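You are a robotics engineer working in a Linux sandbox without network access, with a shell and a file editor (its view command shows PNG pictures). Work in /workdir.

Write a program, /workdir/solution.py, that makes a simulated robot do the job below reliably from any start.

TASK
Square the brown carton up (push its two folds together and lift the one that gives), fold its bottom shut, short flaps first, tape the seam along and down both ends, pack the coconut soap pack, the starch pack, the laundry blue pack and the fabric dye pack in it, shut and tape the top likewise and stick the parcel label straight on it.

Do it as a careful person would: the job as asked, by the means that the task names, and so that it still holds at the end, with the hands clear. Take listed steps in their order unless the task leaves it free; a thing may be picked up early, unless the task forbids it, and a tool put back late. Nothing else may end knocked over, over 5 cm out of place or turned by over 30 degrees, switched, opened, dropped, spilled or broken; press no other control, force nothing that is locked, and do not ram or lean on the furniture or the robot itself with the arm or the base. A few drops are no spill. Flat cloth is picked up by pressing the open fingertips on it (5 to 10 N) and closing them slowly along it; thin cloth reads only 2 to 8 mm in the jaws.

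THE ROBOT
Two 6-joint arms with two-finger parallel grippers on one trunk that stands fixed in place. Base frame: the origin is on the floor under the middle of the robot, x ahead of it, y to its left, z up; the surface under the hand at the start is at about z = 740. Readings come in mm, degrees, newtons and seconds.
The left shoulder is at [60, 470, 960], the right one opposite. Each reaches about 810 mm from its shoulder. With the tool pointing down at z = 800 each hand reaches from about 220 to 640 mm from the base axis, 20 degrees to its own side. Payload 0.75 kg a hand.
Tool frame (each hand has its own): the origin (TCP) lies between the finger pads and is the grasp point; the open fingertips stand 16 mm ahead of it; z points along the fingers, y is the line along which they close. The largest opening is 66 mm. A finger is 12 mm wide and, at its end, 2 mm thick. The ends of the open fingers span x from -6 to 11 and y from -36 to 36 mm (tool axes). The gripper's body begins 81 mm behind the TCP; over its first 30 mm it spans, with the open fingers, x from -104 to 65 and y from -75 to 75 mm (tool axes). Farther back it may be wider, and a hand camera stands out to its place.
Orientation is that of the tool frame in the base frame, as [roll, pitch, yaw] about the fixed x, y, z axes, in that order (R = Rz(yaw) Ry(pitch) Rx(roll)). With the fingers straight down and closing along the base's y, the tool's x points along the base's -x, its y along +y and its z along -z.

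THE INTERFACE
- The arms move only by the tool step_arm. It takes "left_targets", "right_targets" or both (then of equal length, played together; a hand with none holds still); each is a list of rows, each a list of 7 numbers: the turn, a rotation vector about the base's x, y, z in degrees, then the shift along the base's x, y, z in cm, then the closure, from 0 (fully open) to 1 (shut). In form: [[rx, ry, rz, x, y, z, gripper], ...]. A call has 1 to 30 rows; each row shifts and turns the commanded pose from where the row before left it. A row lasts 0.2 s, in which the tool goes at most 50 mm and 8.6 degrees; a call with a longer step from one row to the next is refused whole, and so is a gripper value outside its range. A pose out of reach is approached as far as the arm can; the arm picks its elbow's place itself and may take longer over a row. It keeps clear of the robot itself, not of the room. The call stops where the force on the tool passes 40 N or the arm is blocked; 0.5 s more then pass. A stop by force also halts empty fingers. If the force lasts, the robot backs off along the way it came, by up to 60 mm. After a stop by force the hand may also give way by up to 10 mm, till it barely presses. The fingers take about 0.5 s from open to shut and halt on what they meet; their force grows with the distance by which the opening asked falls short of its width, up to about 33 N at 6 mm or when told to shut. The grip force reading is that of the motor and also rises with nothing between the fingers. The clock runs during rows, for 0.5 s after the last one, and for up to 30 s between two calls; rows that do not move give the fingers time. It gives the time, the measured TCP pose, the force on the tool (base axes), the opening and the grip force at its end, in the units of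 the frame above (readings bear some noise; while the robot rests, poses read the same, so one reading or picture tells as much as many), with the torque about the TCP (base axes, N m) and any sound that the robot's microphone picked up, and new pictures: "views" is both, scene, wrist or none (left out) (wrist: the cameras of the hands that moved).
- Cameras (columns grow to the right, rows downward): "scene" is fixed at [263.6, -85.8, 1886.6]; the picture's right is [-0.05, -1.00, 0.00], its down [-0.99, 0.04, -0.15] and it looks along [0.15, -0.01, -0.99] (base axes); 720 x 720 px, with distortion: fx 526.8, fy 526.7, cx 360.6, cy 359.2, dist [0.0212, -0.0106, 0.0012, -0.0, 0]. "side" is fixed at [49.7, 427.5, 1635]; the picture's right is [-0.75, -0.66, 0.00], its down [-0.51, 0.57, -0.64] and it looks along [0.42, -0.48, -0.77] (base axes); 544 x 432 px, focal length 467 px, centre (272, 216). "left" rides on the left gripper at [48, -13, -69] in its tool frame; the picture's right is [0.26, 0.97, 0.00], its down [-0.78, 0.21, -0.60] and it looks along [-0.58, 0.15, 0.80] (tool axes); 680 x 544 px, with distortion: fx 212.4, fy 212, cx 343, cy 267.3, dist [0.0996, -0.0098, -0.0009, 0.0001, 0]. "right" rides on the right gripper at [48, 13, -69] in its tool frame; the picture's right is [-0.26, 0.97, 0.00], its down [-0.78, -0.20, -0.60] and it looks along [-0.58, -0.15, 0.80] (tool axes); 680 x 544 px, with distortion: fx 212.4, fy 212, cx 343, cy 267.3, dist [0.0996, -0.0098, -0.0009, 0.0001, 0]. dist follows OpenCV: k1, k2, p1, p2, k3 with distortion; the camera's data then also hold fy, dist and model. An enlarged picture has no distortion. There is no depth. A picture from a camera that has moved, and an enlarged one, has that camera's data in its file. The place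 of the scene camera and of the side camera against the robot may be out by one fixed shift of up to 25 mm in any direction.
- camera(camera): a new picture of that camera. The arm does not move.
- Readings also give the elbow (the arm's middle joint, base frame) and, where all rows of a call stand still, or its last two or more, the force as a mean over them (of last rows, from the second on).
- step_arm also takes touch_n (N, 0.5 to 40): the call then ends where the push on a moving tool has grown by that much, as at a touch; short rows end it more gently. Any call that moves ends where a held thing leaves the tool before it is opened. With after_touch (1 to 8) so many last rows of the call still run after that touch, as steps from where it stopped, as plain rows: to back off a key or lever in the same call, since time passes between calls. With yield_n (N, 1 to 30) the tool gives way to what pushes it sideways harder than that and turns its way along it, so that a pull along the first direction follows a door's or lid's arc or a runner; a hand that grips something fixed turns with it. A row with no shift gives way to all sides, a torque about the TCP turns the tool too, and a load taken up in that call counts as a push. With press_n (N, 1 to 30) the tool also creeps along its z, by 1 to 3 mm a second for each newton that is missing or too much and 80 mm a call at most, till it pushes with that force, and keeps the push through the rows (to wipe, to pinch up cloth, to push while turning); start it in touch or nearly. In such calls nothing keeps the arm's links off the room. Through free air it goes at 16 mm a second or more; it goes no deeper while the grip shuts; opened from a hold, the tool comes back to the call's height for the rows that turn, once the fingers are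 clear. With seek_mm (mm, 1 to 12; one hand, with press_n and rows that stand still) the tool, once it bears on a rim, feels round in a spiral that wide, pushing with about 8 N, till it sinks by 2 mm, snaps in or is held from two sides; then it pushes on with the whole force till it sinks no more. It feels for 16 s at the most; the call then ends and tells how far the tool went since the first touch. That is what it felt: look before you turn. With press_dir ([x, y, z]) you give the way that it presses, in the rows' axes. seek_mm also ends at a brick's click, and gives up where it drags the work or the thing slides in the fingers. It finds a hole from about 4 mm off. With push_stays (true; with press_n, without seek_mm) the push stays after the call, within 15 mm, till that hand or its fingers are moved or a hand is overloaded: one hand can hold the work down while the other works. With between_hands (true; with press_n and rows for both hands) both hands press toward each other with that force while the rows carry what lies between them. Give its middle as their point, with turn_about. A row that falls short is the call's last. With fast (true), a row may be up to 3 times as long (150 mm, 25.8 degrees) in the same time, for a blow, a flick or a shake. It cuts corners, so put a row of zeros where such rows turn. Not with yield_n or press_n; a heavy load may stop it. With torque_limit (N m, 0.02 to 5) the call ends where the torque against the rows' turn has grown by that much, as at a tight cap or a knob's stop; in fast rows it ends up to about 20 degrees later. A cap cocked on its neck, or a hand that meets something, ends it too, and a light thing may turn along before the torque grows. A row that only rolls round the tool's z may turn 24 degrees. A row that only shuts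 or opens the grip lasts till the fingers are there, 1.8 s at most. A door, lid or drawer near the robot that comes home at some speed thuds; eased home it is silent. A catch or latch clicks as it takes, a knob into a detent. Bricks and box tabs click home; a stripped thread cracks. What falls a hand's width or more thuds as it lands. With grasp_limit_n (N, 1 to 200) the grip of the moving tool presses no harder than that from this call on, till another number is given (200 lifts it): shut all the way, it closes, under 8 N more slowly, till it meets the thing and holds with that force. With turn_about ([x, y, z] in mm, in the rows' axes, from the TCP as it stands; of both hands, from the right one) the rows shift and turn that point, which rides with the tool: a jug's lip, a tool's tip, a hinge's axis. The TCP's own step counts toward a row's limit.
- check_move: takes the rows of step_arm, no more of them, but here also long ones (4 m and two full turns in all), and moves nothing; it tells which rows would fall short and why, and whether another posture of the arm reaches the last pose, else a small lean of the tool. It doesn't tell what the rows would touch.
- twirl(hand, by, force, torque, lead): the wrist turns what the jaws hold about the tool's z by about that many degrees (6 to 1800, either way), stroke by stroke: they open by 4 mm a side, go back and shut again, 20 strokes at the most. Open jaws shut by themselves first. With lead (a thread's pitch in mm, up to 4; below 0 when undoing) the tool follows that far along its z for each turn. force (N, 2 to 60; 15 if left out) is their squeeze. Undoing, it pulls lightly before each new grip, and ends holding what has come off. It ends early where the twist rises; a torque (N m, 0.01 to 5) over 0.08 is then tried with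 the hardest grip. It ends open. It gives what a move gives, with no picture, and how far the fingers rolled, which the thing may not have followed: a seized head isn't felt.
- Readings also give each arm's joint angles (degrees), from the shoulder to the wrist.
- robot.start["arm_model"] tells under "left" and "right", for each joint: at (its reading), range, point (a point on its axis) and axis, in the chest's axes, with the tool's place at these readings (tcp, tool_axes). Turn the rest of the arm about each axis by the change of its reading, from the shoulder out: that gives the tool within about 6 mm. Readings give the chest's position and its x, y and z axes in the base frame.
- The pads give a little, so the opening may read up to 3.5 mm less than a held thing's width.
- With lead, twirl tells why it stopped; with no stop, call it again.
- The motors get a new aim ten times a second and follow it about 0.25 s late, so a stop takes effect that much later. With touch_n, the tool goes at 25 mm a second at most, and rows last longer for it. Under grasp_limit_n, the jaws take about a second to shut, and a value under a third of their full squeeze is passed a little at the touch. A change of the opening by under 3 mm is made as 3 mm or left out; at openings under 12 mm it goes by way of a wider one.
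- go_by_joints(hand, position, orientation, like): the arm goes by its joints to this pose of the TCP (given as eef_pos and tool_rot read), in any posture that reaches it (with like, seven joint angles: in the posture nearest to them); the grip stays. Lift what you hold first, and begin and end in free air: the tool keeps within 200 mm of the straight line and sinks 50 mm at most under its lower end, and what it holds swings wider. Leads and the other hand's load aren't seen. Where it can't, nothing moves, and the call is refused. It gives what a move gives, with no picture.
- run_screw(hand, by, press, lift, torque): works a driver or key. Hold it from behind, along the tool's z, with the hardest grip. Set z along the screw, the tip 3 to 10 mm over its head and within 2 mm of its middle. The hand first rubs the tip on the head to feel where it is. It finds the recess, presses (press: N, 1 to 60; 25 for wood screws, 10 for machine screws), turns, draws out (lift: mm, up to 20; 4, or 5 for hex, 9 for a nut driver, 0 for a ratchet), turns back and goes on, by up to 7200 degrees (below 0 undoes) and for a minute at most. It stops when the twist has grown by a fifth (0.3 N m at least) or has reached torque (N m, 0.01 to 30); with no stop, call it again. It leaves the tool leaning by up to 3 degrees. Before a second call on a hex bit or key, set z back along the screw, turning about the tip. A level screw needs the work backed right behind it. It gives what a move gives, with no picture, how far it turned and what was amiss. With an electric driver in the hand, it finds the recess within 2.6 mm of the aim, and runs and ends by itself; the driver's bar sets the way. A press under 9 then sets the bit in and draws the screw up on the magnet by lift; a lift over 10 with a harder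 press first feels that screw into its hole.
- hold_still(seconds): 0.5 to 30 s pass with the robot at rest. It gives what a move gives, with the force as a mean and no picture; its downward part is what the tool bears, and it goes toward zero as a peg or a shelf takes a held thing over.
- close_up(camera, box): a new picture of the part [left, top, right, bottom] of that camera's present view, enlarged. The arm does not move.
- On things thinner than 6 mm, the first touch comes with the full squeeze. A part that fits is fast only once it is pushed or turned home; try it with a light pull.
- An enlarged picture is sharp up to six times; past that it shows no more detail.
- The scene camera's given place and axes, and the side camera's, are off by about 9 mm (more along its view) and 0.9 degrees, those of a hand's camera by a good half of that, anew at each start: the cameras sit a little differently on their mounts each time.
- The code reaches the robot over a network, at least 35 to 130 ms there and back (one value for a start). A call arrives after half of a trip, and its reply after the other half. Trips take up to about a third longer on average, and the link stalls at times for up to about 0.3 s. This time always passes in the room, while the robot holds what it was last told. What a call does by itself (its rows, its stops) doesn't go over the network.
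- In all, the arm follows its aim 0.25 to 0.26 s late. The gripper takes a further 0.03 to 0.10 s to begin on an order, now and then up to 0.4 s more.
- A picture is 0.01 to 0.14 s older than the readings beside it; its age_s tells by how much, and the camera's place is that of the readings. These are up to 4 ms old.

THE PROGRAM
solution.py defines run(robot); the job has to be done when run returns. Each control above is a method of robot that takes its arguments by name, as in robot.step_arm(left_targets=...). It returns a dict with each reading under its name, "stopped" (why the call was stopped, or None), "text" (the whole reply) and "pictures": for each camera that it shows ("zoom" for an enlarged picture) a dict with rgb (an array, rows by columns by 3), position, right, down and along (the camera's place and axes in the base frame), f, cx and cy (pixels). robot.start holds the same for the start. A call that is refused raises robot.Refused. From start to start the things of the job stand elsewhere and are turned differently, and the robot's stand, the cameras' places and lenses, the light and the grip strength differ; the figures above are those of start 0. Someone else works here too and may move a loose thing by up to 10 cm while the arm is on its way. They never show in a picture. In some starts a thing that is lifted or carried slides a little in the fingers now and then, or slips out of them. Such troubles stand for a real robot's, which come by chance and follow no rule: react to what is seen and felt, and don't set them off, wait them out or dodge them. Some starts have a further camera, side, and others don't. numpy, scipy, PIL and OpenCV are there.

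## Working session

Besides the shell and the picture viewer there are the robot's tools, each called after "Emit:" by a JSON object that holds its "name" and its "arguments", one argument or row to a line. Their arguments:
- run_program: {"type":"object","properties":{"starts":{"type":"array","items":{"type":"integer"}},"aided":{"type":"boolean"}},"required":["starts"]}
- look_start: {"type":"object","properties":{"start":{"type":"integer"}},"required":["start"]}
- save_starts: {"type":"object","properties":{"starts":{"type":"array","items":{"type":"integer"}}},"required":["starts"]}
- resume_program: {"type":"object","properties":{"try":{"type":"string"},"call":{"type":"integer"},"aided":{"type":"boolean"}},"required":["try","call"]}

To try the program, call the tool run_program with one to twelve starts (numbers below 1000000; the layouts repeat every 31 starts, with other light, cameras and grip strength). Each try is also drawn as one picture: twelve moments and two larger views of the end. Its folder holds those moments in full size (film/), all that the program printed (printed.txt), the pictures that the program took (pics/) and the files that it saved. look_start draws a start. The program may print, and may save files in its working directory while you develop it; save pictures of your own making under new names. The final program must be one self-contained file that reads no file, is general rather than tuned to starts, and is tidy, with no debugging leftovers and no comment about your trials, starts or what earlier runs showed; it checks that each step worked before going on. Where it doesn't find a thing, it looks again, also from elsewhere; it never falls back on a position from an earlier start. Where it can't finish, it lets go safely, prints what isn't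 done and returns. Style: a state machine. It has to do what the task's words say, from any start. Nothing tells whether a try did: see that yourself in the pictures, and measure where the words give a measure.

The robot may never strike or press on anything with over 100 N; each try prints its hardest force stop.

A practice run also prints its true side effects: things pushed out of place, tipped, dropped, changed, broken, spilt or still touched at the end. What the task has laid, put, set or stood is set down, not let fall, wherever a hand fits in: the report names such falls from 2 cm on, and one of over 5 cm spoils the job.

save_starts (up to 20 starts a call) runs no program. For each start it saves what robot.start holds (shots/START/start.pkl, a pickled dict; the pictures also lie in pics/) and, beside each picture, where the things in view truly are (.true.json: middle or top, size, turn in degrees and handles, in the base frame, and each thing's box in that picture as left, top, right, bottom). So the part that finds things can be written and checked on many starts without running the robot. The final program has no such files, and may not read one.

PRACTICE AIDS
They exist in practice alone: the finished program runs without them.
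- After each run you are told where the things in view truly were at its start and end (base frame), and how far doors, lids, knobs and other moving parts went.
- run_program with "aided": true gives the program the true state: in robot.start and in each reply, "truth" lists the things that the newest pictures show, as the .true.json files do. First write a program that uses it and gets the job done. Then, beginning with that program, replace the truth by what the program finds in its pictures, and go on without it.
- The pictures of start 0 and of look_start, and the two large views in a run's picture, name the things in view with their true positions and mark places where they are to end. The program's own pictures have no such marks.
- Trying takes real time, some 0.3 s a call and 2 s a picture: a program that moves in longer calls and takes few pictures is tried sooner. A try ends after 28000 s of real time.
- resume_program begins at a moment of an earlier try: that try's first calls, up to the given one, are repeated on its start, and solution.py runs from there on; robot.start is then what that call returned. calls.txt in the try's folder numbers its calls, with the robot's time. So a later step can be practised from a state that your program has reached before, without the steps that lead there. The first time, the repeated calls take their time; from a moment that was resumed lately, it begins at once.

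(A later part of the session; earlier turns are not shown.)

View /workdir/v/a.png

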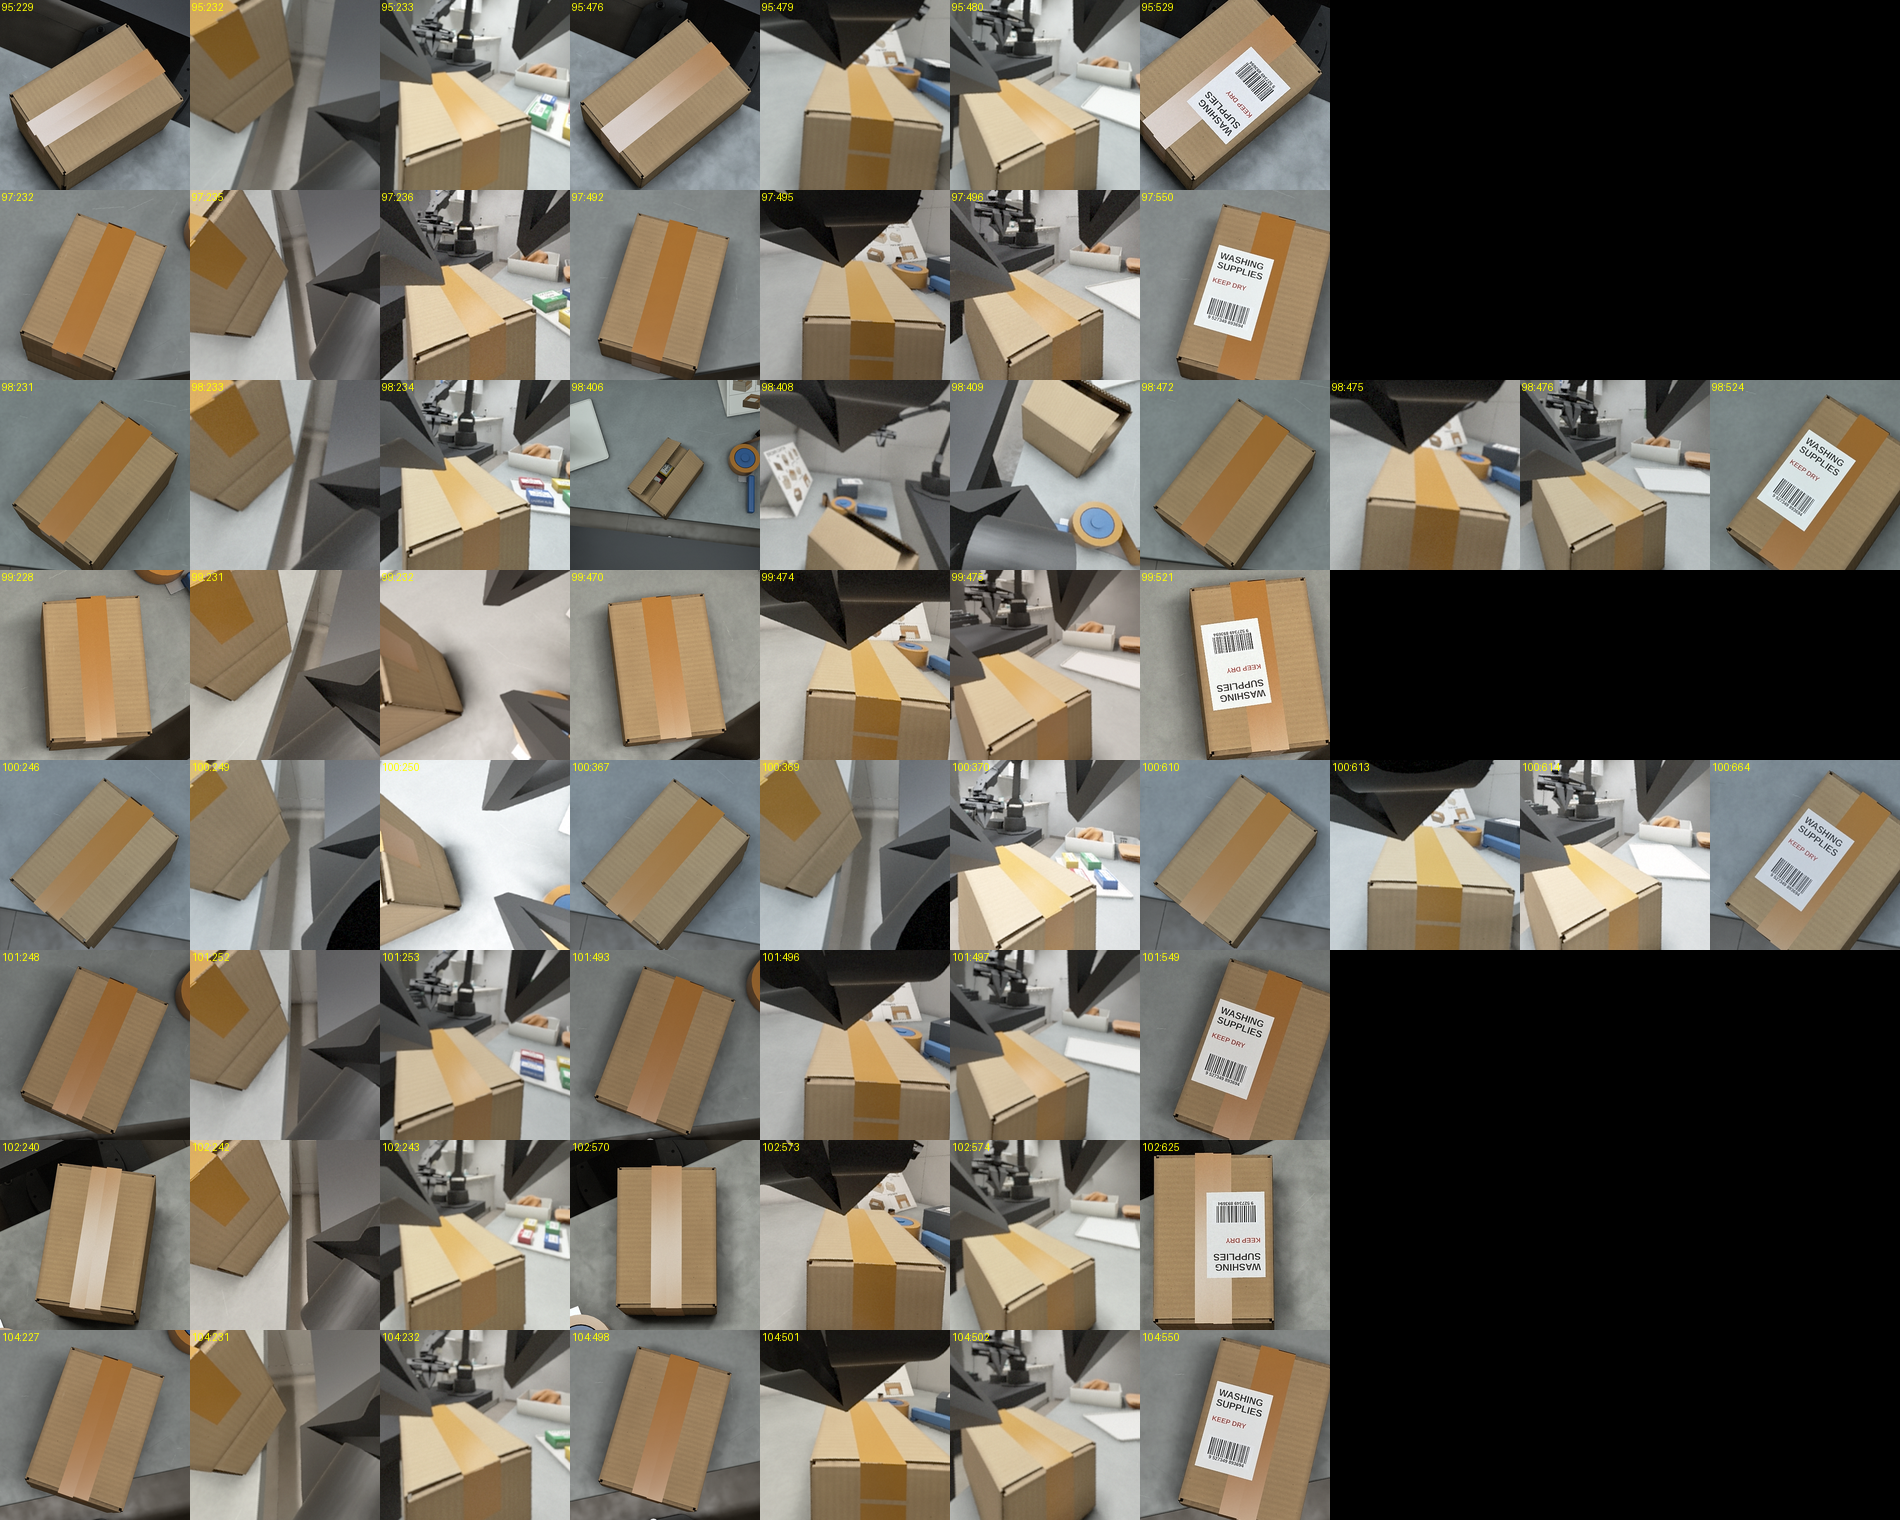

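```bash
cd /workdir && wc -l src/*.py && cat v/ed.py && cat dev/shim.py
```

```text
   428 src/a_motion.py
   216 src/b_vision.py
   265 src/c_eyes.py
  1064 src/d_job.py
    21 src/e_machine.py
  1994 total
def sub(f,a,b,n=1):
    s=open(f).read(); assert s.count(a)>=1,(f,a)
    if n: assert s.count(a)==n,(a,s.count(a))
    open(f,'w').write(s.replace(a,b))
A,B,C,D,M='src/a_motion.py','src/b_vision.py','src/c_eyes.py','src/d_job.py','src/e_machine.py'


# ================= dev shim
import pickle, re, time, base64, io, traceback
from PIL import Image
np.set_printoptions(precision=1,suppress=True,linewidth=160)
DRY=False
def log(*a):
    s=re.sub(r'\[ ','[',re.sub(r'  +',' ',' '.join(str(x) for x in a)))
    if DRY: DRYLOG.append(s); return
    with open('log.txt','a') as f: print(s,file=f)
GL=globals()
def light(t):
    try: return ('T',t.name,[type(c.cell_contents).__name__ for c in t.model.__closure__ or []])
    except Exception: return None
THINGS={}
def remember(f):
    def g(*a,**k):
        t=f(*a,**k); THINGS[id(t)]=(f.__name__,a,k,t); return t
    g.__name__=f.__name__; return g
for _n in ('lying','standing','lying_pack','flat_label','held_label'): GL[_n]=remember(GL[_n])
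class Pk(pickle.Pickler):
    def persistent_id(s,o):
        if isinstance(o,Thing): return ('thing',)+THINGS[id(o)][:3] if id(o) in THINGS else ('name',[k for k,v in GL.items() if v is o][0])
        if isinstance(o,type) and GL.get(o.__name__) is o: return ('name',o.__name__)
class Upk(pickle.Unpickler):
    def persistent_load(s,n): return GL[n[1]] if n[0]=='name' else GL[n[1]](*n[2],**n[3])
def dumps(o): f=io.BytesIO(); Pk(f).dump(o); return f.getvalue()
def brief(r): return {k:v for k,v in r.items() if k.startswith(('left_','right_')) or k=='t'}
class DevBody(Body):
    n=0; truth={}; job=None; quiet=False; cur=''
    def __getstate__(s): return {k:v for k,v in s.__dict__.items() if k not in('robot','reading','states')}
    def call(s,control,**a):
        r=Body.call(s,control,**a); s.n+=1; s.take(r)
        odd={k:v for k,v in r.items() if not k.startswith(('left_','right_','chest','stops so','head pan')) and 'allow a turn' not in k and k not in('t','text','pictures','truth') and v}
        if odd: log(f'  NOTE#{s.n}',str(odd)[:200])
        return r
    def take(s,r):
        if r.get('truth'): s.truth={**s.truth,**{t['name'].replace('brown carton','c').replace('blue tape ',''):dict(t,n=s.n) for t in r['truth']}}
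    def mark(s,name):
        if DRY: return
        if not hasattr(s,'states'): s.states={}
        s.cur=name; s.stamp=s.reading['t']; s.stampq=s.joints('right'); s.states[s.n]=(name,dumps(s.job)); pickle.dump(s.states,open('states.pkl','wb')); log(f'== {name} @{s.n} t{s.reading["t"]:.0f}')
    def play(s,paths):
        try: Body.play(s,paths)
        finally:
            if not DRY and not s.quiet and len(next(iter(paths.values())))>1: log(f"#{s.n}",*[f"{h[0]} p{s.pose(h)[0].round().astype(int)} e{s.miss(h).round().astype(int)} F{vec(*s.reading[h+'_contact_force']).round().astype(int)} g{s.opening(h):.0f}" for h in paths if np.linalg.norm(s.miss(h))>0 ])
        if not DRY and not s.quiet and s.cur in TRACE: TRACE[s.cur](s.job)
    def grip(s,h,c,**k):
        t=s.reading['t']; w=Body.grip(s,h,c,**k); log(f"#{s.n} grip {h[0]} {c:.2f} -> {w} F{s.reading[h+'_gripper_force']} {s.reading['t']-t:.1f}s"); return w
    def swing(s,*a,**k):
        was=s.quiet; s.quiet=True
        try: Body.swing(s,*a,**k)
        finally: s.quiet=was
    def snap(s,name,P=None,mm=260):
        if DRY: return
        e=s.job.eyes; was=e.keep; e.keep=False; v=e.look(['scene'],vec(400,-30,830) if P is None else P,mm)[0]; e.keep=was
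        Image.fromarray(np.clip(v.rgb,0,255).astype('u1')).save(f'p{s.n:03d}_{name}.png'); s.tell()
    def flaps(s): return ' '.join(f"{k[2:].replace(' bottom','B').replace(' top','T').replace(' flap','').replace(' wall','W').replace('left','l').replace('right','r').replace('front','f').replace('back','b')}{v['now']:.0f}" for k,v in sorted(s.truth.items()) if 'now' in v and abs(v['now'])>4 and s.n-v['n']<4)
    def tell(s):
        t=s.truth
        if t: log('  T',s.flaps(),*[(n,[int(x) for x in t[n]['centre']],t[n].get('yaw'),t[n].get('tilt')) for n in ('c','gun') if n in t])
    def frame(s):
        t=s.truth; c=vec(*t['c']['centre']); t={k:v for k,v in t.items() if t['c']['n']-v['n']<3}
        W=-unit(np.mean([x['axis'] for k,x in t.items() if k.endswith(' wall')],0))
        u=unit(np.mean([vec(*t['c '+k+' flap']['axis'])*g for k,g in (('front top',1),('front bottom',-1),('back top',-1),('back bottom',1)) if 'c '+k+' flap' in t],0))
        skew=np.mean([t[k]['now'] if 'left' in k or 'right' in k else 180-t[k]['now'] for k in t if k.endswith(' wall')])
        u=unit(u-W*(u@W)); return c,u,W,np.cross(u,W),skew
    def true_place(s,thing):
        t=s.truth
        if thing.name=='carton':
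            if len(thing.usual)==1: return Place(*t['c']['centre'][:2],t['c']['yaw'])
            c,u,w,n,skew=s.frame(); return Place(*(c+n*76.75+u*75*cos(skew))[:2],wrap(atan2(u[1],u[0])+45,180)-45)
        if thing.name=='tape gun': return Place(*t['gun']['handles'][0][:2],t['gun']['yaw'])
        if thing.name=='label': return Place(*t['parcel label']['centre'][:2],t['parcel label']['yaw']+90)
        return Place(*t[thing.name]['centre'][:2],t[thing.name]['yaw'])
class DevEyes(Eyes):
    keep=True
    def __getstate__(s):
        d=dict(s.__dict__); d['scene']=dict(s.scene,rgb=s.scene['rgb'].shape); del d['overview']; return d
    def view(s,camera,picture):
        v=Eyes.view(s,camera,picture); b=s.body
        if s.keep and not DRY and picture is not s.scene and s.greys:
            Image.fromarray(picture['rgb']).save(f'L{b.n:03d}_{camera}.png')
            with open('looks.pkl','ab') as f: pickle.dump((b.n,camera,{k:x for k,x in picture.items() if k!='rgb'},brief(b.reading),b.truth),f)
        return v
    def tell(s,tag,g):
        b=s.body; err=''
        try:
            T=b.true_place(g.thing)
            if hasattr(s,'gauge'): A,B=s.gauge; T=Place(*A.at(*B.local(T.centre)[:2])[:2],T.heading+A.heading-B.heading)
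            err=f"err {T.local(g.place.centre)[:2]} {wrap(g.place.heading-T.heading,180):.1f}"+(' | '+b.flaps() if g.thing.name=='carton' else '')
        except Exception: pass
        log(f"  {tag}#{b.n} {g.thing.name[:7]} {g.place.centre[:2].round().astype(int)} {g.place.heading:.0f} {np.round(g.shape).astype(int) if len(g.shape) else ''} s{g.support:.2f} d{g.doubt:.1f}",err)
    def locate(s,*a):
        s.inner=True; g=Eyes.locate(s,*a); s.inner=False; s.tell('see',g); return g
    def refine(s,*a):
        g=Eyes.refine(s,*a)
        if not getattr(s,'inner',0): s.tell('conf',g)
        return g
    def adjust(s,K,views,edges):
        r=Eyes.adjust(s,K,views,edges); log(f'  cal {r[0]:.2f} n{len(edges)}',*[x for a in s.body.arms.values() for x in (a.offset,a.shift)],s.scene_error)
        if s.body.truth: s.gauge=r[1],s.body.true_place(lying(2)); log('  gauge',(s.gauge[0].centre-s.gauge[1].centre)[:2],round(s.gauge[0].heading-s.gauge[1].heading,1))
        return r
    def taped(s,view,K,end,h):
        r=Eyes.taped(s,view,K,end,h); log('  taped',end,h,r); return r
    def gun_in_hand(s,hold):
        r=Eyes.gun_in_hand(s,hold); b=s.body; tr=''
        if 'gun' in b.truth and b.truth['gun']['n']==b.n:
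            t=b.truth['gun']; p,R=b.pose('right'); p=p-R@b.arms['right'].point; H=R.T@(vec(*t['handles'][0])-p); d=R.T@(vec(*t['centre'])-vec(*t['handles'][0]))
            tr=f"true {H} {atan2(d[2],d[0]):.1f} side {atan2(d[1],np.hypot(d[0],d[2]))+10.5:.1f}"
        log(f'  inhand#{b.n}',r and f"{r[0]} {atan2(r[1][2,0],r[1][0,0]):.1f} side {90-np.degrees(np.arccos(r[1][1,0])):.1f}",tr); return r
Body_,Eyes_=Body,Eyes
def boot(robot,state):
    if state:
        def off(c):
            b=c[1].body; b.reading=robot.start
            if hasattr(b,'stamp'): return abs(b.stamp-robot.start['t'])+np.abs(b.stampq-b.joints('right')).sum()
            return sum(np.abs(b.arms[h].aim-b.joints(h)).sum() for h in HANDS)
        Arm.load=[]; name,job=min([(n,Upk(io.BytesIO(d)).load()) for n,d in state],key=off); b=job.body; b.robot=robot; b.reading=robot.start; e=job.eyes
        e.scene['rgb']=np.zeros(e.scene['rgb'],'u1'); e.overview=e.view('scene',e.scene)
        if not hasattr(job,'done'):
            job.done=set(STEPS[:3] +STEPS[3:3+len(job.packed)] if job.face=='top' else STEPS[:2]); job.gun_home=job.seen['tape gun'].place; job.gun_handled=True; job.taping=False
            for a in b.arms.values(): a.load=[]; a.adrift=False
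        return job,name
    job=DevJob.__new__(DevJob); b=DevBody(robot); b.job=job; b.take(robot.start); e=DevEyes(b)
    GL['Body'],GL['Eyes']=lambda r:b,lambda x:e
    try: job.__init__(robot)
    finally: GL['Body'],GL['Eyes']=Body_,Eyes_
    return job,'get_ready'
class Stop(Exception): pass
def drive(robot,state,until=None,first=None):
    job,name=boot(robot,state); b=job.body
    def marked(f):
        def g(self,*a):
            b.mark(f.__name__ if not a else f'{f.__name__}:{a[0].__name__}')
            if until and until(self,f.__name__): raise Stop
            try: return f(self,*a)
            except Trouble as e:
                log('TROUBLE',f.__name__,e); b.snap('trouble',mm=330); raise
        g.__name__=f.__name__; return g
    for n in STATES: setattr(DevJob,n,marked(getattr(DevJob,n)))
    name=first or name
    try: work(job,job.recover(getattr(job,name[8:])) if name.startswith('recover:') else getattr(job,name))
    except Stop: pass
    except Exception: log('CRASH',traceback.format_exc()[-600:])
    b.mark('end'); log('UNDONE',[x for x in STEPS if x not in job.done]); b.snap('end',mm=200); return job
STATES='get_ready calibrate survey size_up make_room square stand_up fold_short_flaps fold_long_flaps fetch_gun hold_flaps start_tape round_edge shift_hold tape_seam tape_far_end cut_tape clear_seam lay_gun_down tidy_gun check_seam turn_over check_turn spread_flaps fetch_pack stow_pack fetch_label lay_label press_label recover give_up'.split()
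STATE=None; TRACE={}
def gunlog(job,tag='',look=True):
    b=job.body
    if look: e=job.eyes; e.keep=False; v=e.look(['scene'],job.carton.at(z=150),230)[0]; e.keep=True; Image.fromarray(np.clip(v.rgb,0,255).astype('u1')).save(f'g{b.n:03d}.png')
    g=b.truth['gun']; K=b.true_place(standing('top',0,0)); top=SEAM_HEIGHT[job.face]
    H,C=K.local(vec(*g['handles'][0])),K.local(vec(*g['centre'])); d=C-H; T=atan2(d[0],-d[2])-10.5
    r=H+vec(235*sin(T)-33*cos(T),d[1]*2.5,-235*cos(T)-33*sin(T)-top)
    p,R=b.pose('right'); A=job.carton.local(p)-Z*top; gx=R@job.gun_axes[:,0]
    log('  G',tag,'true',r.round(),round(T),'arm',A.round(),round(atan2(gx@job.carton.u,-gx[2])),'K',job.carton.local(K.centre)[:2].round(),round(K.heading-job.carton.heading),'g',b.opening('right'),'side',round(atan2(d[1],np.hypot(d[0],d[2]))),'tip',round(atan2(b.frame()[2]@K.u,abs(b.frame()[2][2])),1))
```

```bash
cd /workdir && cat src/a_motion.py
```

```text
"""Squares up a flat carton, tapes its bottom, packs it, tapes its top and labels it.

Lengths are in mm, angles in degrees, forces in newtons, all in the base frame unless said otherwise.
"""
from collections import Counter, namedtuple
from itertools import product

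import cv2
import numpy as np
from scipy.optimize import least_squares
from scipy.spatial.transform import Rotation

TABLE = 740.0
X, Y, Z = np.eye(3)
ZERO = np.zeros(3)


class Trouble(Exception):
    """A step did not go as it should."""


class Blocked(Trouble):
    """A motion was stopped by force or fell short."""


# ------------------------------------------------------------------ geometry

def vec(*values):
    return np.array(values, float)


def unit(v):
    return np.asarray(v, float) / np.linalg.norm(v)


def sin(a):
    return np.sin(np.radians(a))


def cos(a):
    return np.cos(np.radians(a))


def tan(a):
    return np.tan(np.radians(a))


def atan2(y, x):
    return np.degrees(np.arctan2(y, x))


def wrap(a, period=360):
    return (a + period / 2) % period - period / 2


def turn(rotvec):
    return Rotation.from_rotvec(rotvec, degrees=True).as_matrix()


def turn_between(a, b):
    """The rotation vector that takes the axes a to the axes b."""
    return Rotation.from_matrix(b @ a.T).as_rotvec(degrees=True)


def yaw(a):
    c, s = cos(a), sin(a)
    return np.array([[c, -s, 0], [s, c, 0], [0, 0, 1]])


def pitch(a):
    c, s = cos(a), sin(a)
    return np.array([[c, 0, s], [0, 1, 0], [-s, 0, c]])


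def axes(z, y):
    """Tool axes with the fingers along z, closing as nearly along y as they can."""
    z = unit(z)
    y = unit(y - z * (y @ z))
    return np.stack([np.cross(y, z), y, z], 1)


def leaning(y, *leans):
    """Tool axes that point down and close along y, with the wrist leant by each (direction, angle)."""
    return axes(-Z - sum(d * tan(a) for d, a in leans), y)


class Place:
    """A level frame on the table: u runs along a thing, n across it."""

    def __init__(self, x, y, heading):
        self.centre = vec(x, y, TABLE)
        self.heading = heading
        self.u, self.n = yaw(heading).T[:2]

    def at(self, u=0.0, n=0.0, z=0.0):
        return self.centre + self.u * u + self.n * n + Z * z

    def local(self, p):
        return (p - self.centre) @ yaw(self.heading)

    def placed(self, points):
        return self.centre + points @ yaw(self.heading).T

    def moved(self, u=0.0, n=0.0, turned=0.0):
        return Place(*self.at(u, n)[:2], self.heading + turned)

    def shifted(self, by):
        return Place(*(self.centre + by)[:2], self.heading)

    def near(self, other, distance, angle):
        return np.linalg.norm(self.centre - other.centre) < distance and abs(wrap(self.heading - other.heading)) < angle


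class Block(namedtuple("Block", "place length width height")):
    """A box that stands on the table."""

    def distance(self, points, radii=0):
        """From the nearest of the balls round these points; below zero where one reaches inside."""
        beyond = np.abs(self.place.local(points)) - vec(self.length / 2, self.width / 2, self.height)
        return (np.linalg.norm(np.maximum(beyond, 0), axis=1) + np.minimum(beyond.max(1), 0) - radii).min()


# ------------------------------------------------------------------ the arms

HANDS = ("left", "right")
SIDE = {"left": -1, "right": 1}
SHOULDER = {"left": vec(60, 470, 960), "right": vec(60, -470, 960)}
UPPER_ARM, FOREARM, HAND, ELBOW_KINK = 305.94, 300.0, 199.7, 11.31
LOWEST, HIGHEST = vec(-172, -102, 4, -172, -103, -172), vec(172, 68, 176, 172, 124, 172)
STICTION = vec(0.2, 1.1, 0.5, 0.22, 0.23, 0.28)     # how far each joint stays behind its command
GIVE = vec(0.37, 0.27, 0.14, 0.59, 0.14, 2.1)       # how far each joint yields to one N m
STRETCH = (0, 18, 40, 60), (-18, 0, 6, 42)          # leeway by elbow angle: a straight arm reads its friction as force
FINGERTIPS = vec(0, 0, 16)
FULL_OPENING = 66.0
CRUISE = 285.0                                      # the height above the table that is clear of all the work
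HULL = np.array([(x, y, z) for x in (-25, 25) for y in (-75, -35, 0, 35, 75) for z in (-81, -111)]
                + [(x, y, z) for x, z in ((65, -69), (65, -94), (-101, -96), (-90, -150)) for y in (-25, 25)]
                + [(x, y, z) for x in (-35, 35) for y in (-35, 35) for z in (-140, -200)]
                + [(x, y, -35) for x in (-18, 22) for y in (-52, 52)], float)      # points on the hand's body
PEDESTAL = Block(Place(0, 0, 0), 340, 1300, 94)

Way = namedtuple("Way", "p R grip push", defaults=(None,) * 4)
Way.__doc__ = "A waypoint: the working point, tool axes, closure and force to exert; None keeps the last."


def links(hand, q):
    """The elbow, the wrist, the tool's axes and the six joint axes at the joint angles q."""
    s = SIDE[hand]
    trunk = yaw(s * q[0])
    forearm = trunk @ pitch(q[1] + q[2])
    rolled = forearm @ yaw(s * q[3])
    R = rolled @ pitch(q[4]) @ yaw(s * q[5])
    elbow = SHOULDER[hand] + (trunk @ pitch(q[1] + ELBOW_KINK))[:, 2] * UPPER_ARM
    wrist = elbow + forearm[:, 2] * FOREARM
    return elbow, wrist, R, (s * Z, trunk[:, 1], trunk[:, 1], s * forearm[:, 2], rolled[:, 1], s * R[:, 2])


def forward(hand, q):
    _, wrist, R, _ = links(hand, q)
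    return wrist + R[:, 2] * HAND, R


def inverse(hand, p, R):
    """The joint angles (elbow up, wrist bent forward) of a TCP pose, or None where it is too far."""
    s = SIDE[hand]
    w = p - R[:, 2] * HAND - SHOULDER[hand]
    d = np.linalg.norm(w)
    if d > UPPER_ARM + FOREARM - 2:
        return None
    base = atan2(w[1], w[0])
    raised = np.degrees(np.arccos((UPPER_ARM ** 2 + d * d - FOREARM ** 2) / (2 * UPPER_ARM * d)))
    bent = np.degrees(np.arccos((d * d - UPPER_ARM ** 2 - FOREARM ** 2) / (2 * UPPER_ARM * FOREARM)))
    shoulder = atan2(np.hypot(w[0], w[1]), w[2]) - raised - ELBOW_KINK
    elbow = bent + ELBOW_KINK
    M = (yaw(base) @ pitch(shoulder + elbow)).T @ R
    return vec(s * base, shoulder, elbow, s * atan2(M[1, 2], M[0, 2]),
               np.degrees(np.arccos(np.clip(M[2, 2], -1, 1))), s * atan2(M[2, 1], -M[2, 0]))


def sag(hand, q):
    """How far the joints sink under the arm's own weight."""
    _, _, R, axis = links(hand, q)
    moment, out = np.cross(R[:, 2], -Z), sin(q[1] + q[2])
    return vec(0, 1.2 * sin(q[1] + ELBOW_KINK) + 0.55 * out, 0.4 * out,
               0.55 * moment @ axis[3], 0.15 * moment @ axis[4], 0)


def strain(hand, q, force, point):
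    """How far the joints' commands must lead for a point of the tool to exert a force."""
    elbow, wrist, R, axis = links(hand, q)
    p = wrist + R @ (point + Z * HAND)
    pivots = (SHOULDER[hand], SHOULDER[hand], elbow, wrist, wrist, wrist)
    return GIVE * vec(*[np.cross(p - o, force) @ a for o, a in zip(pivots, axis)]) / 1000


class Arm:
    """One arm's calibration, its load and what it was last told."""

    def __init__(self, hand):
        self.hand = hand
        self.offset, self.shift = np.zeros(6), ZERO     # true pose = forward(reading + offset) + shift
        self.mount = np.zeros(6)                        # the hand camera's turn and shift on its mount
        self.point = FINGERTIPS                         # the working point, in the tool's frame
        self.weight, self.weight_at, self.load = 0.0, ZERO, []  # the load's parts are convex, in the tool's frame
        self.grip, self.push = 0.0, ZERO
        self.command = self.aim = None
        self.adrift = False                             # whether the commanded pose is only roughly known
        self.lag, self.trim = np.zeros(6), np.zeros(6)

    def pose(self, q):
        p, R = forward(self.hand, q + self.offset)
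        return p + self.shift + R @ self.point, R

    def solve(self, p, R):
        """The joint readings that put the working point at p, or None where the arm can't."""
        q = inverse(self.hand, p - self.shift - R @ self.point, R)
        if q is None or np.any(q - self.offset < LOWEST) or np.any(q - self.offset > HIGHEST):
            return None
        return q - self.offset

    def leeway(self, ways, obstacles=()):
        """How far the arm stays from its limits and from obstacles; below zero where it can't follow the waypoints."""
        path = [inverse(self.hand, way.p - self.shift - way.R @ self.point, way.R) for way in ways]
        if any(q is None for q in path):
            return -100.0
        path = np.array(path) - self.offset
        if len(path) > 1 and np.abs(np.diff(path, axis=0))[:, 3:].max() > 130:
            return -100.0
        hull = np.concatenate([way.p + (HULL - self.point) @ way.R.T for way in ways])
        room = min(block.distance(hull) for block in (PEDESTAL, *obstacles))
        elbow = min(np.interp(path[:, 2].min(), *STRETCH), 160 - path[:, 2].max())
        return min((path - LOWEST).min(), (HIGHEST - path).min(), elbow, path[:, 4].min() - 8, room / 3)

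    def arch(self, q, steps):
        """The way to q with the joints turning evenly, and the shoulder drawn back so that the hand leaves and arrives steeply."""
        points = np.array([self.pose(k)[0] for k in np.linspace(self.aim, q, 21)])
        gone = np.append(0, np.cumsum(np.linalg.norm(np.diff(points[:, :2], axis=0), axis=1)))
        wanted = np.minimum(TABLE + CRUISE, np.minimum(points[0, 2] + gone / 2, points[-1, 2] + (gone[-1] - gone) / 2))
        rise = np.degrees((wanted - points[:, 2]) / np.linalg.norm((points - SHOULDER[self.hand])[:, :2], axis=1))
        back = np.clip(max(rise[1:-1] / sin(np.arange(9, 180, 9))), 0, 9)
        return np.linspace(self.aim, q, steps + 1) - np.outer(sin(np.linspace(0, 180, steps + 1)), vec(0, back, 0, 0, 0, 0))

    def lead(self, q, lag, push):
        """The TCP pose to command so that the soft joints come to rest at q."""
        load = strain(self.hand, q, push, self.point) + strain(self.hand, q, Z * self.weight, self.weight_at)
        return forward(self.hand, q - sag(self.hand, q) + STICTION * lag + self.trim + load)

    def unload(self):
        self.point, self.weight, self.load = FINGERTIPS, 0.0, []

    def restart(self, command, q, adrift):
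        self.command, self.aim, self.push, self.adrift = command, q, ZERO, adrift
        self.lag, self.trim = np.clip(sag(self.hand, q) / STICTION, -1, 1), np.zeros(6)


class Body:
    """Moves the two arms in true coordinates, allowing for their sag, friction and give."""

    def __init__(self, robot):
        self.robot = robot
        self.reading = robot.start
        self.arms = {hand: Arm(hand) for hand in HANDS}
        self.sounds = []

    def call(self, control, **arguments):
        try:
            reply = getattr(self.robot, control)(**arguments)
        except self.robot.Refused as refusal:
            raise Trouble(f"{control} was refused: {refusal}") from refusal
        if "left_eef_pos" in reply:
            self.reading = reply
        if reply.get("heard"):
            self.sounds += str(reply["heard"]).split(", ")
        return reply

    def joints(self, hand):
        return np.array(self.reading[hand + "_joint angles"], float)[[0, 1, 3, 4, 5, 6]]

    def pose(self, hand):
        return self.arms[hand].pose(self.joints(hand))

    def aim(self, hand):
        return self.arms[hand].pose(self.arms[hand].aim)

    def miss(self, hand):
        """Where the working point is, less where it should be."""
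        return self.pose(hand)[0] - self.aim(hand)[0]

    def opening(self, hand):
        return self.reading[hand + "_grip_width"]

    def holds(self, hand):
        """Whether a hand is shut on something as thick as a pack or a handle."""
        return self.arms[hand].grip == 1 and self.opening(hand) > 15

    def ease(self, ways, obstacles=()):
        return min(self.arms[hand].leeway(ways[hand], obstacles) for hand in ways)

    def choose(self, options, plan, enough=6, obstacles=()):
        """The first option whose waypoints the hands follow with ease, or else the easiest."""
        return max(options, key=lambda option: min(enough, self.ease(plan(option), obstacles)))

    def wait(self, seconds):
        self.call("hold_still", seconds=seconds)

    def take_over(self, hand, p, R):
        """Brings an arm to a pose by the robot's own planner, which fixes its commanded pose."""
        angles = Rotation.from_matrix(R).as_euler("xyz", degrees=True)
        self.call("go_by_joints", hand=hand, position=p.tolist(), orientation=angles.tolist(),
                  like=[float(a) for a in self.reading[hand + "_joint angles"]])
        self.arms[hand].restart((p, R), self.joints(hand), False)

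    def steady(self, *hands):
        """Fixes the commanded poses again that a stop has left uncertain."""
        for hand in hands:
            arm = self.arms[hand]
            if arm.adrift:
                self.take_over(hand, *forward(hand, arm.aim - sag(hand, arm.aim)))

    def grip(self, hand, closure, **options):
        """Shuts or opens the fingers with the arm at rest; gives the opening reached."""
        self.arms[hand].grip = closure
        self.call("step_arm", **{hand + "_targets": [[0, 0, 0, 0, 0, 0, closure]] * 2}, **options)
        return self.opening(hand)

    def move(self, ways, step=25, twist=6):
        """Straight moves through waypoints, the hands in time with each other; step is mm a row."""
        legs = {}
        for hand, way in ways.items():
            arm = self.arms[hand]
            legs[hand] = [Way(*self.aim(hand), arm.grip, arm.push)]
            for given in ([way] if isinstance(way, Way) else way):
                legs[hand].append(Way(*[old if new is None else new for old, new in zip(legs[hand][-1], given)]))
        paths = {hand: [] for hand in legs}
        for i in range(1, max(map(len, legs.values()))):
            pairs = {hand: (leg[min(i - 1, len(leg) - 1)], leg[min(i, len(leg) - 1)]) for hand, leg in legs.items()}
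            rows = max(max(np.linalg.norm(b.p - a.p) / step, np.linalg.norm(turn_between(a.R, b.R)) / twist,
                           np.linalg.norm(b.push - a.push) / 4) for a, b in pairs.values())
            rows = max(1, int(np.ceil(rows - 1e-6)))
            for hand, (a, b) in pairs.items():
                for k in np.arange(1, rows + 1) / rows:
                    q = self.arms[hand].solve(a.p + (b.p - a.p) * k, turn(turn_between(a.R, b.R) * k) @ a.R)
                    last = paths[hand][-1][0] if paths[hand] else self.arms[hand].aim
                    if q is None or np.abs(q - last).max() > 60:
                        raise Trouble(f"the {hand} arm can't go straight to {b.p.round()}")
                    paths[hand].append((q, b.grip, a.push + (b.push - a.push) * k))
        self.play(paths)

    def swing(self, ways, step=42, twist=7.5):
        """Moves by the joints through free air."""
        self.steady(*ways)
        ends = {hand: self.arms[hand].solve(way.p, way.R) for hand, way in ways.items()}
        for hand, q in ends.items():
            if q is None:
                raise Trouble(f"the {hand} arm can't reach {ways[hand].p.round()}")
        if all(np.abs(q - self.arms[hand].aim).max() < 0.1 and ways[hand].grip is None for hand, q in ends.items()):
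            return
        rows = 1
        for hand, q in ends.items():
            poses = [forward(hand, k) for k in self.arms[hand].arch(q, 20)]
            for (p, R), (p2, R2) in zip(poses, poses[1:]):
                rows = max(rows, 20 * np.linalg.norm(p2 - p) / step, 20 * np.linalg.norm(turn_between(R, R2)) / twist)
        paths = {}
        for hand, q in ends.items():
            arm = self.arms[hand]
            grip = arm.grip if ways[hand].grip is None else ways[hand].grip
            paths[hand] = [(k, grip, ZERO) for k in arm.arch(q, int(np.ceil(rows)))[1:]]
        self.play(paths)
        for hand in ways:
            self.arms[hand].adrift = np.linalg.norm(self.miss(hand)) > 18
        self.steady(*ways)

    def settle(self, *hands, within=1.5, tries=3):
        """Trims the commands of free hands until they stand where they should."""
        for _ in range(tries):
            astray = [hand for hand in hands if np.linalg.norm(self.miss(hand)) > within]
            if not astray:
                return
            for hand in astray:
                arm = self.arms[hand]
                error = arm.aim - self.joints(hand)
                wrong, onward = np.abs(error) > 0.1, np.sign(error) == np.sign(arm.lag)
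                arm.trim = np.clip(arm.trim + error * wrong * np.where(onward, 0.9, 0.5), -0.7, 0.7)
                lag = np.sign(error) * np.where(onward, np.maximum(np.abs(arm.lag), 0.8), 0.5)
                arm.lag = np.where(wrong, lag, arm.lag)
            self.play({hand: [(self.arms[hand].aim, self.arms[hand].grip, self.arms[hand].push)] for hand in astray})

    def play(self, paths):
        """Sends paths of (joint angles, closure, force) to the robot as rows."""
        states = {}
        for hand, path in paths.items():
            arm = self.arms[hand]
            states[hand] = [(arm.command, arm.aim, arm.lag, arm.grip, arm.push)]
            for q, grip, push in path:
                _, last, lag, _, _ = states[hand][-1]
                lag = np.clip(lag + (q - last) / 0.15, -1, 1)
                states[hand].append((arm.lead(q, lag, push), q, lag, grip, push))
        rows, after = {hand: [] for hand in paths}, {hand: [] for hand in paths}
        for i in range(1, len(next(iter(states.values())))):
            steps = {hand: (s[i][0][0] - s[i - 1][0][0], turn_between(s[i - 1][0][1], s[i][0][1]))
                     for hand, s in states.items()}
            parts = 1 + int(max(max(np.linalg.norm(d) / 49, np.linalg.norm(r) / 8.5) for d, r in steps.values()))
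            for hand, (shift, rotvec) in steps.items():
                (p, R), q = states[hand][i - 1][:2]
                _, q2, lag, grip, push = states[hand][i]
                for k in np.arange(1, parts + 1) / parts:
                    rows[hand].append([float(v) for v in (*rotvec / parts, *shift / parts / 10, grip)])
                    after[hand].append(((p + shift * k, turn(rotvec * k) @ R), q + (q2 - q) * k, lag, grip, push))
        for i in range(0, len(next(iter(rows.values()))), 30):
            reply = self.call("step_arm", **{hand + "_targets": rows[hand][i:i + 30] for hand in rows})
            short = any("out of reach" in key for key in reply)
            for hand in rows:
                arm = self.arms[hand]
                arm.command, arm.aim, arm.lag, arm.grip, arm.push = after[hand][i:i + 30][-1]
            if reply["stopped"] or short:
                self.regain({hand: after[hand][i:i + 30] for hand in rows}, "now the measured" in str(reply["stopped"]))
                raise Blocked(reply["stopped"] or "a pose was out of reach")

    def regain(self, planned, reset):
        """Works out the commanded poses after a call that ended early; a reset makes both the measured ones."""
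        for hand in HANDS if reset else planned:
            q = self.joints(hand)
            if reset:
                R = Rotation.from_euler("xyz", self.reading[hand + "_tool_rot"], degrees=True).as_matrix()
                command = vec(*self.reading[hand + "_eef_pos"]), R
            else:
                command = min(planned[hand], key=lambda state: np.abs(state[1] - q).sum())[0]
            self.arms[hand].restart(command, q, True)
```

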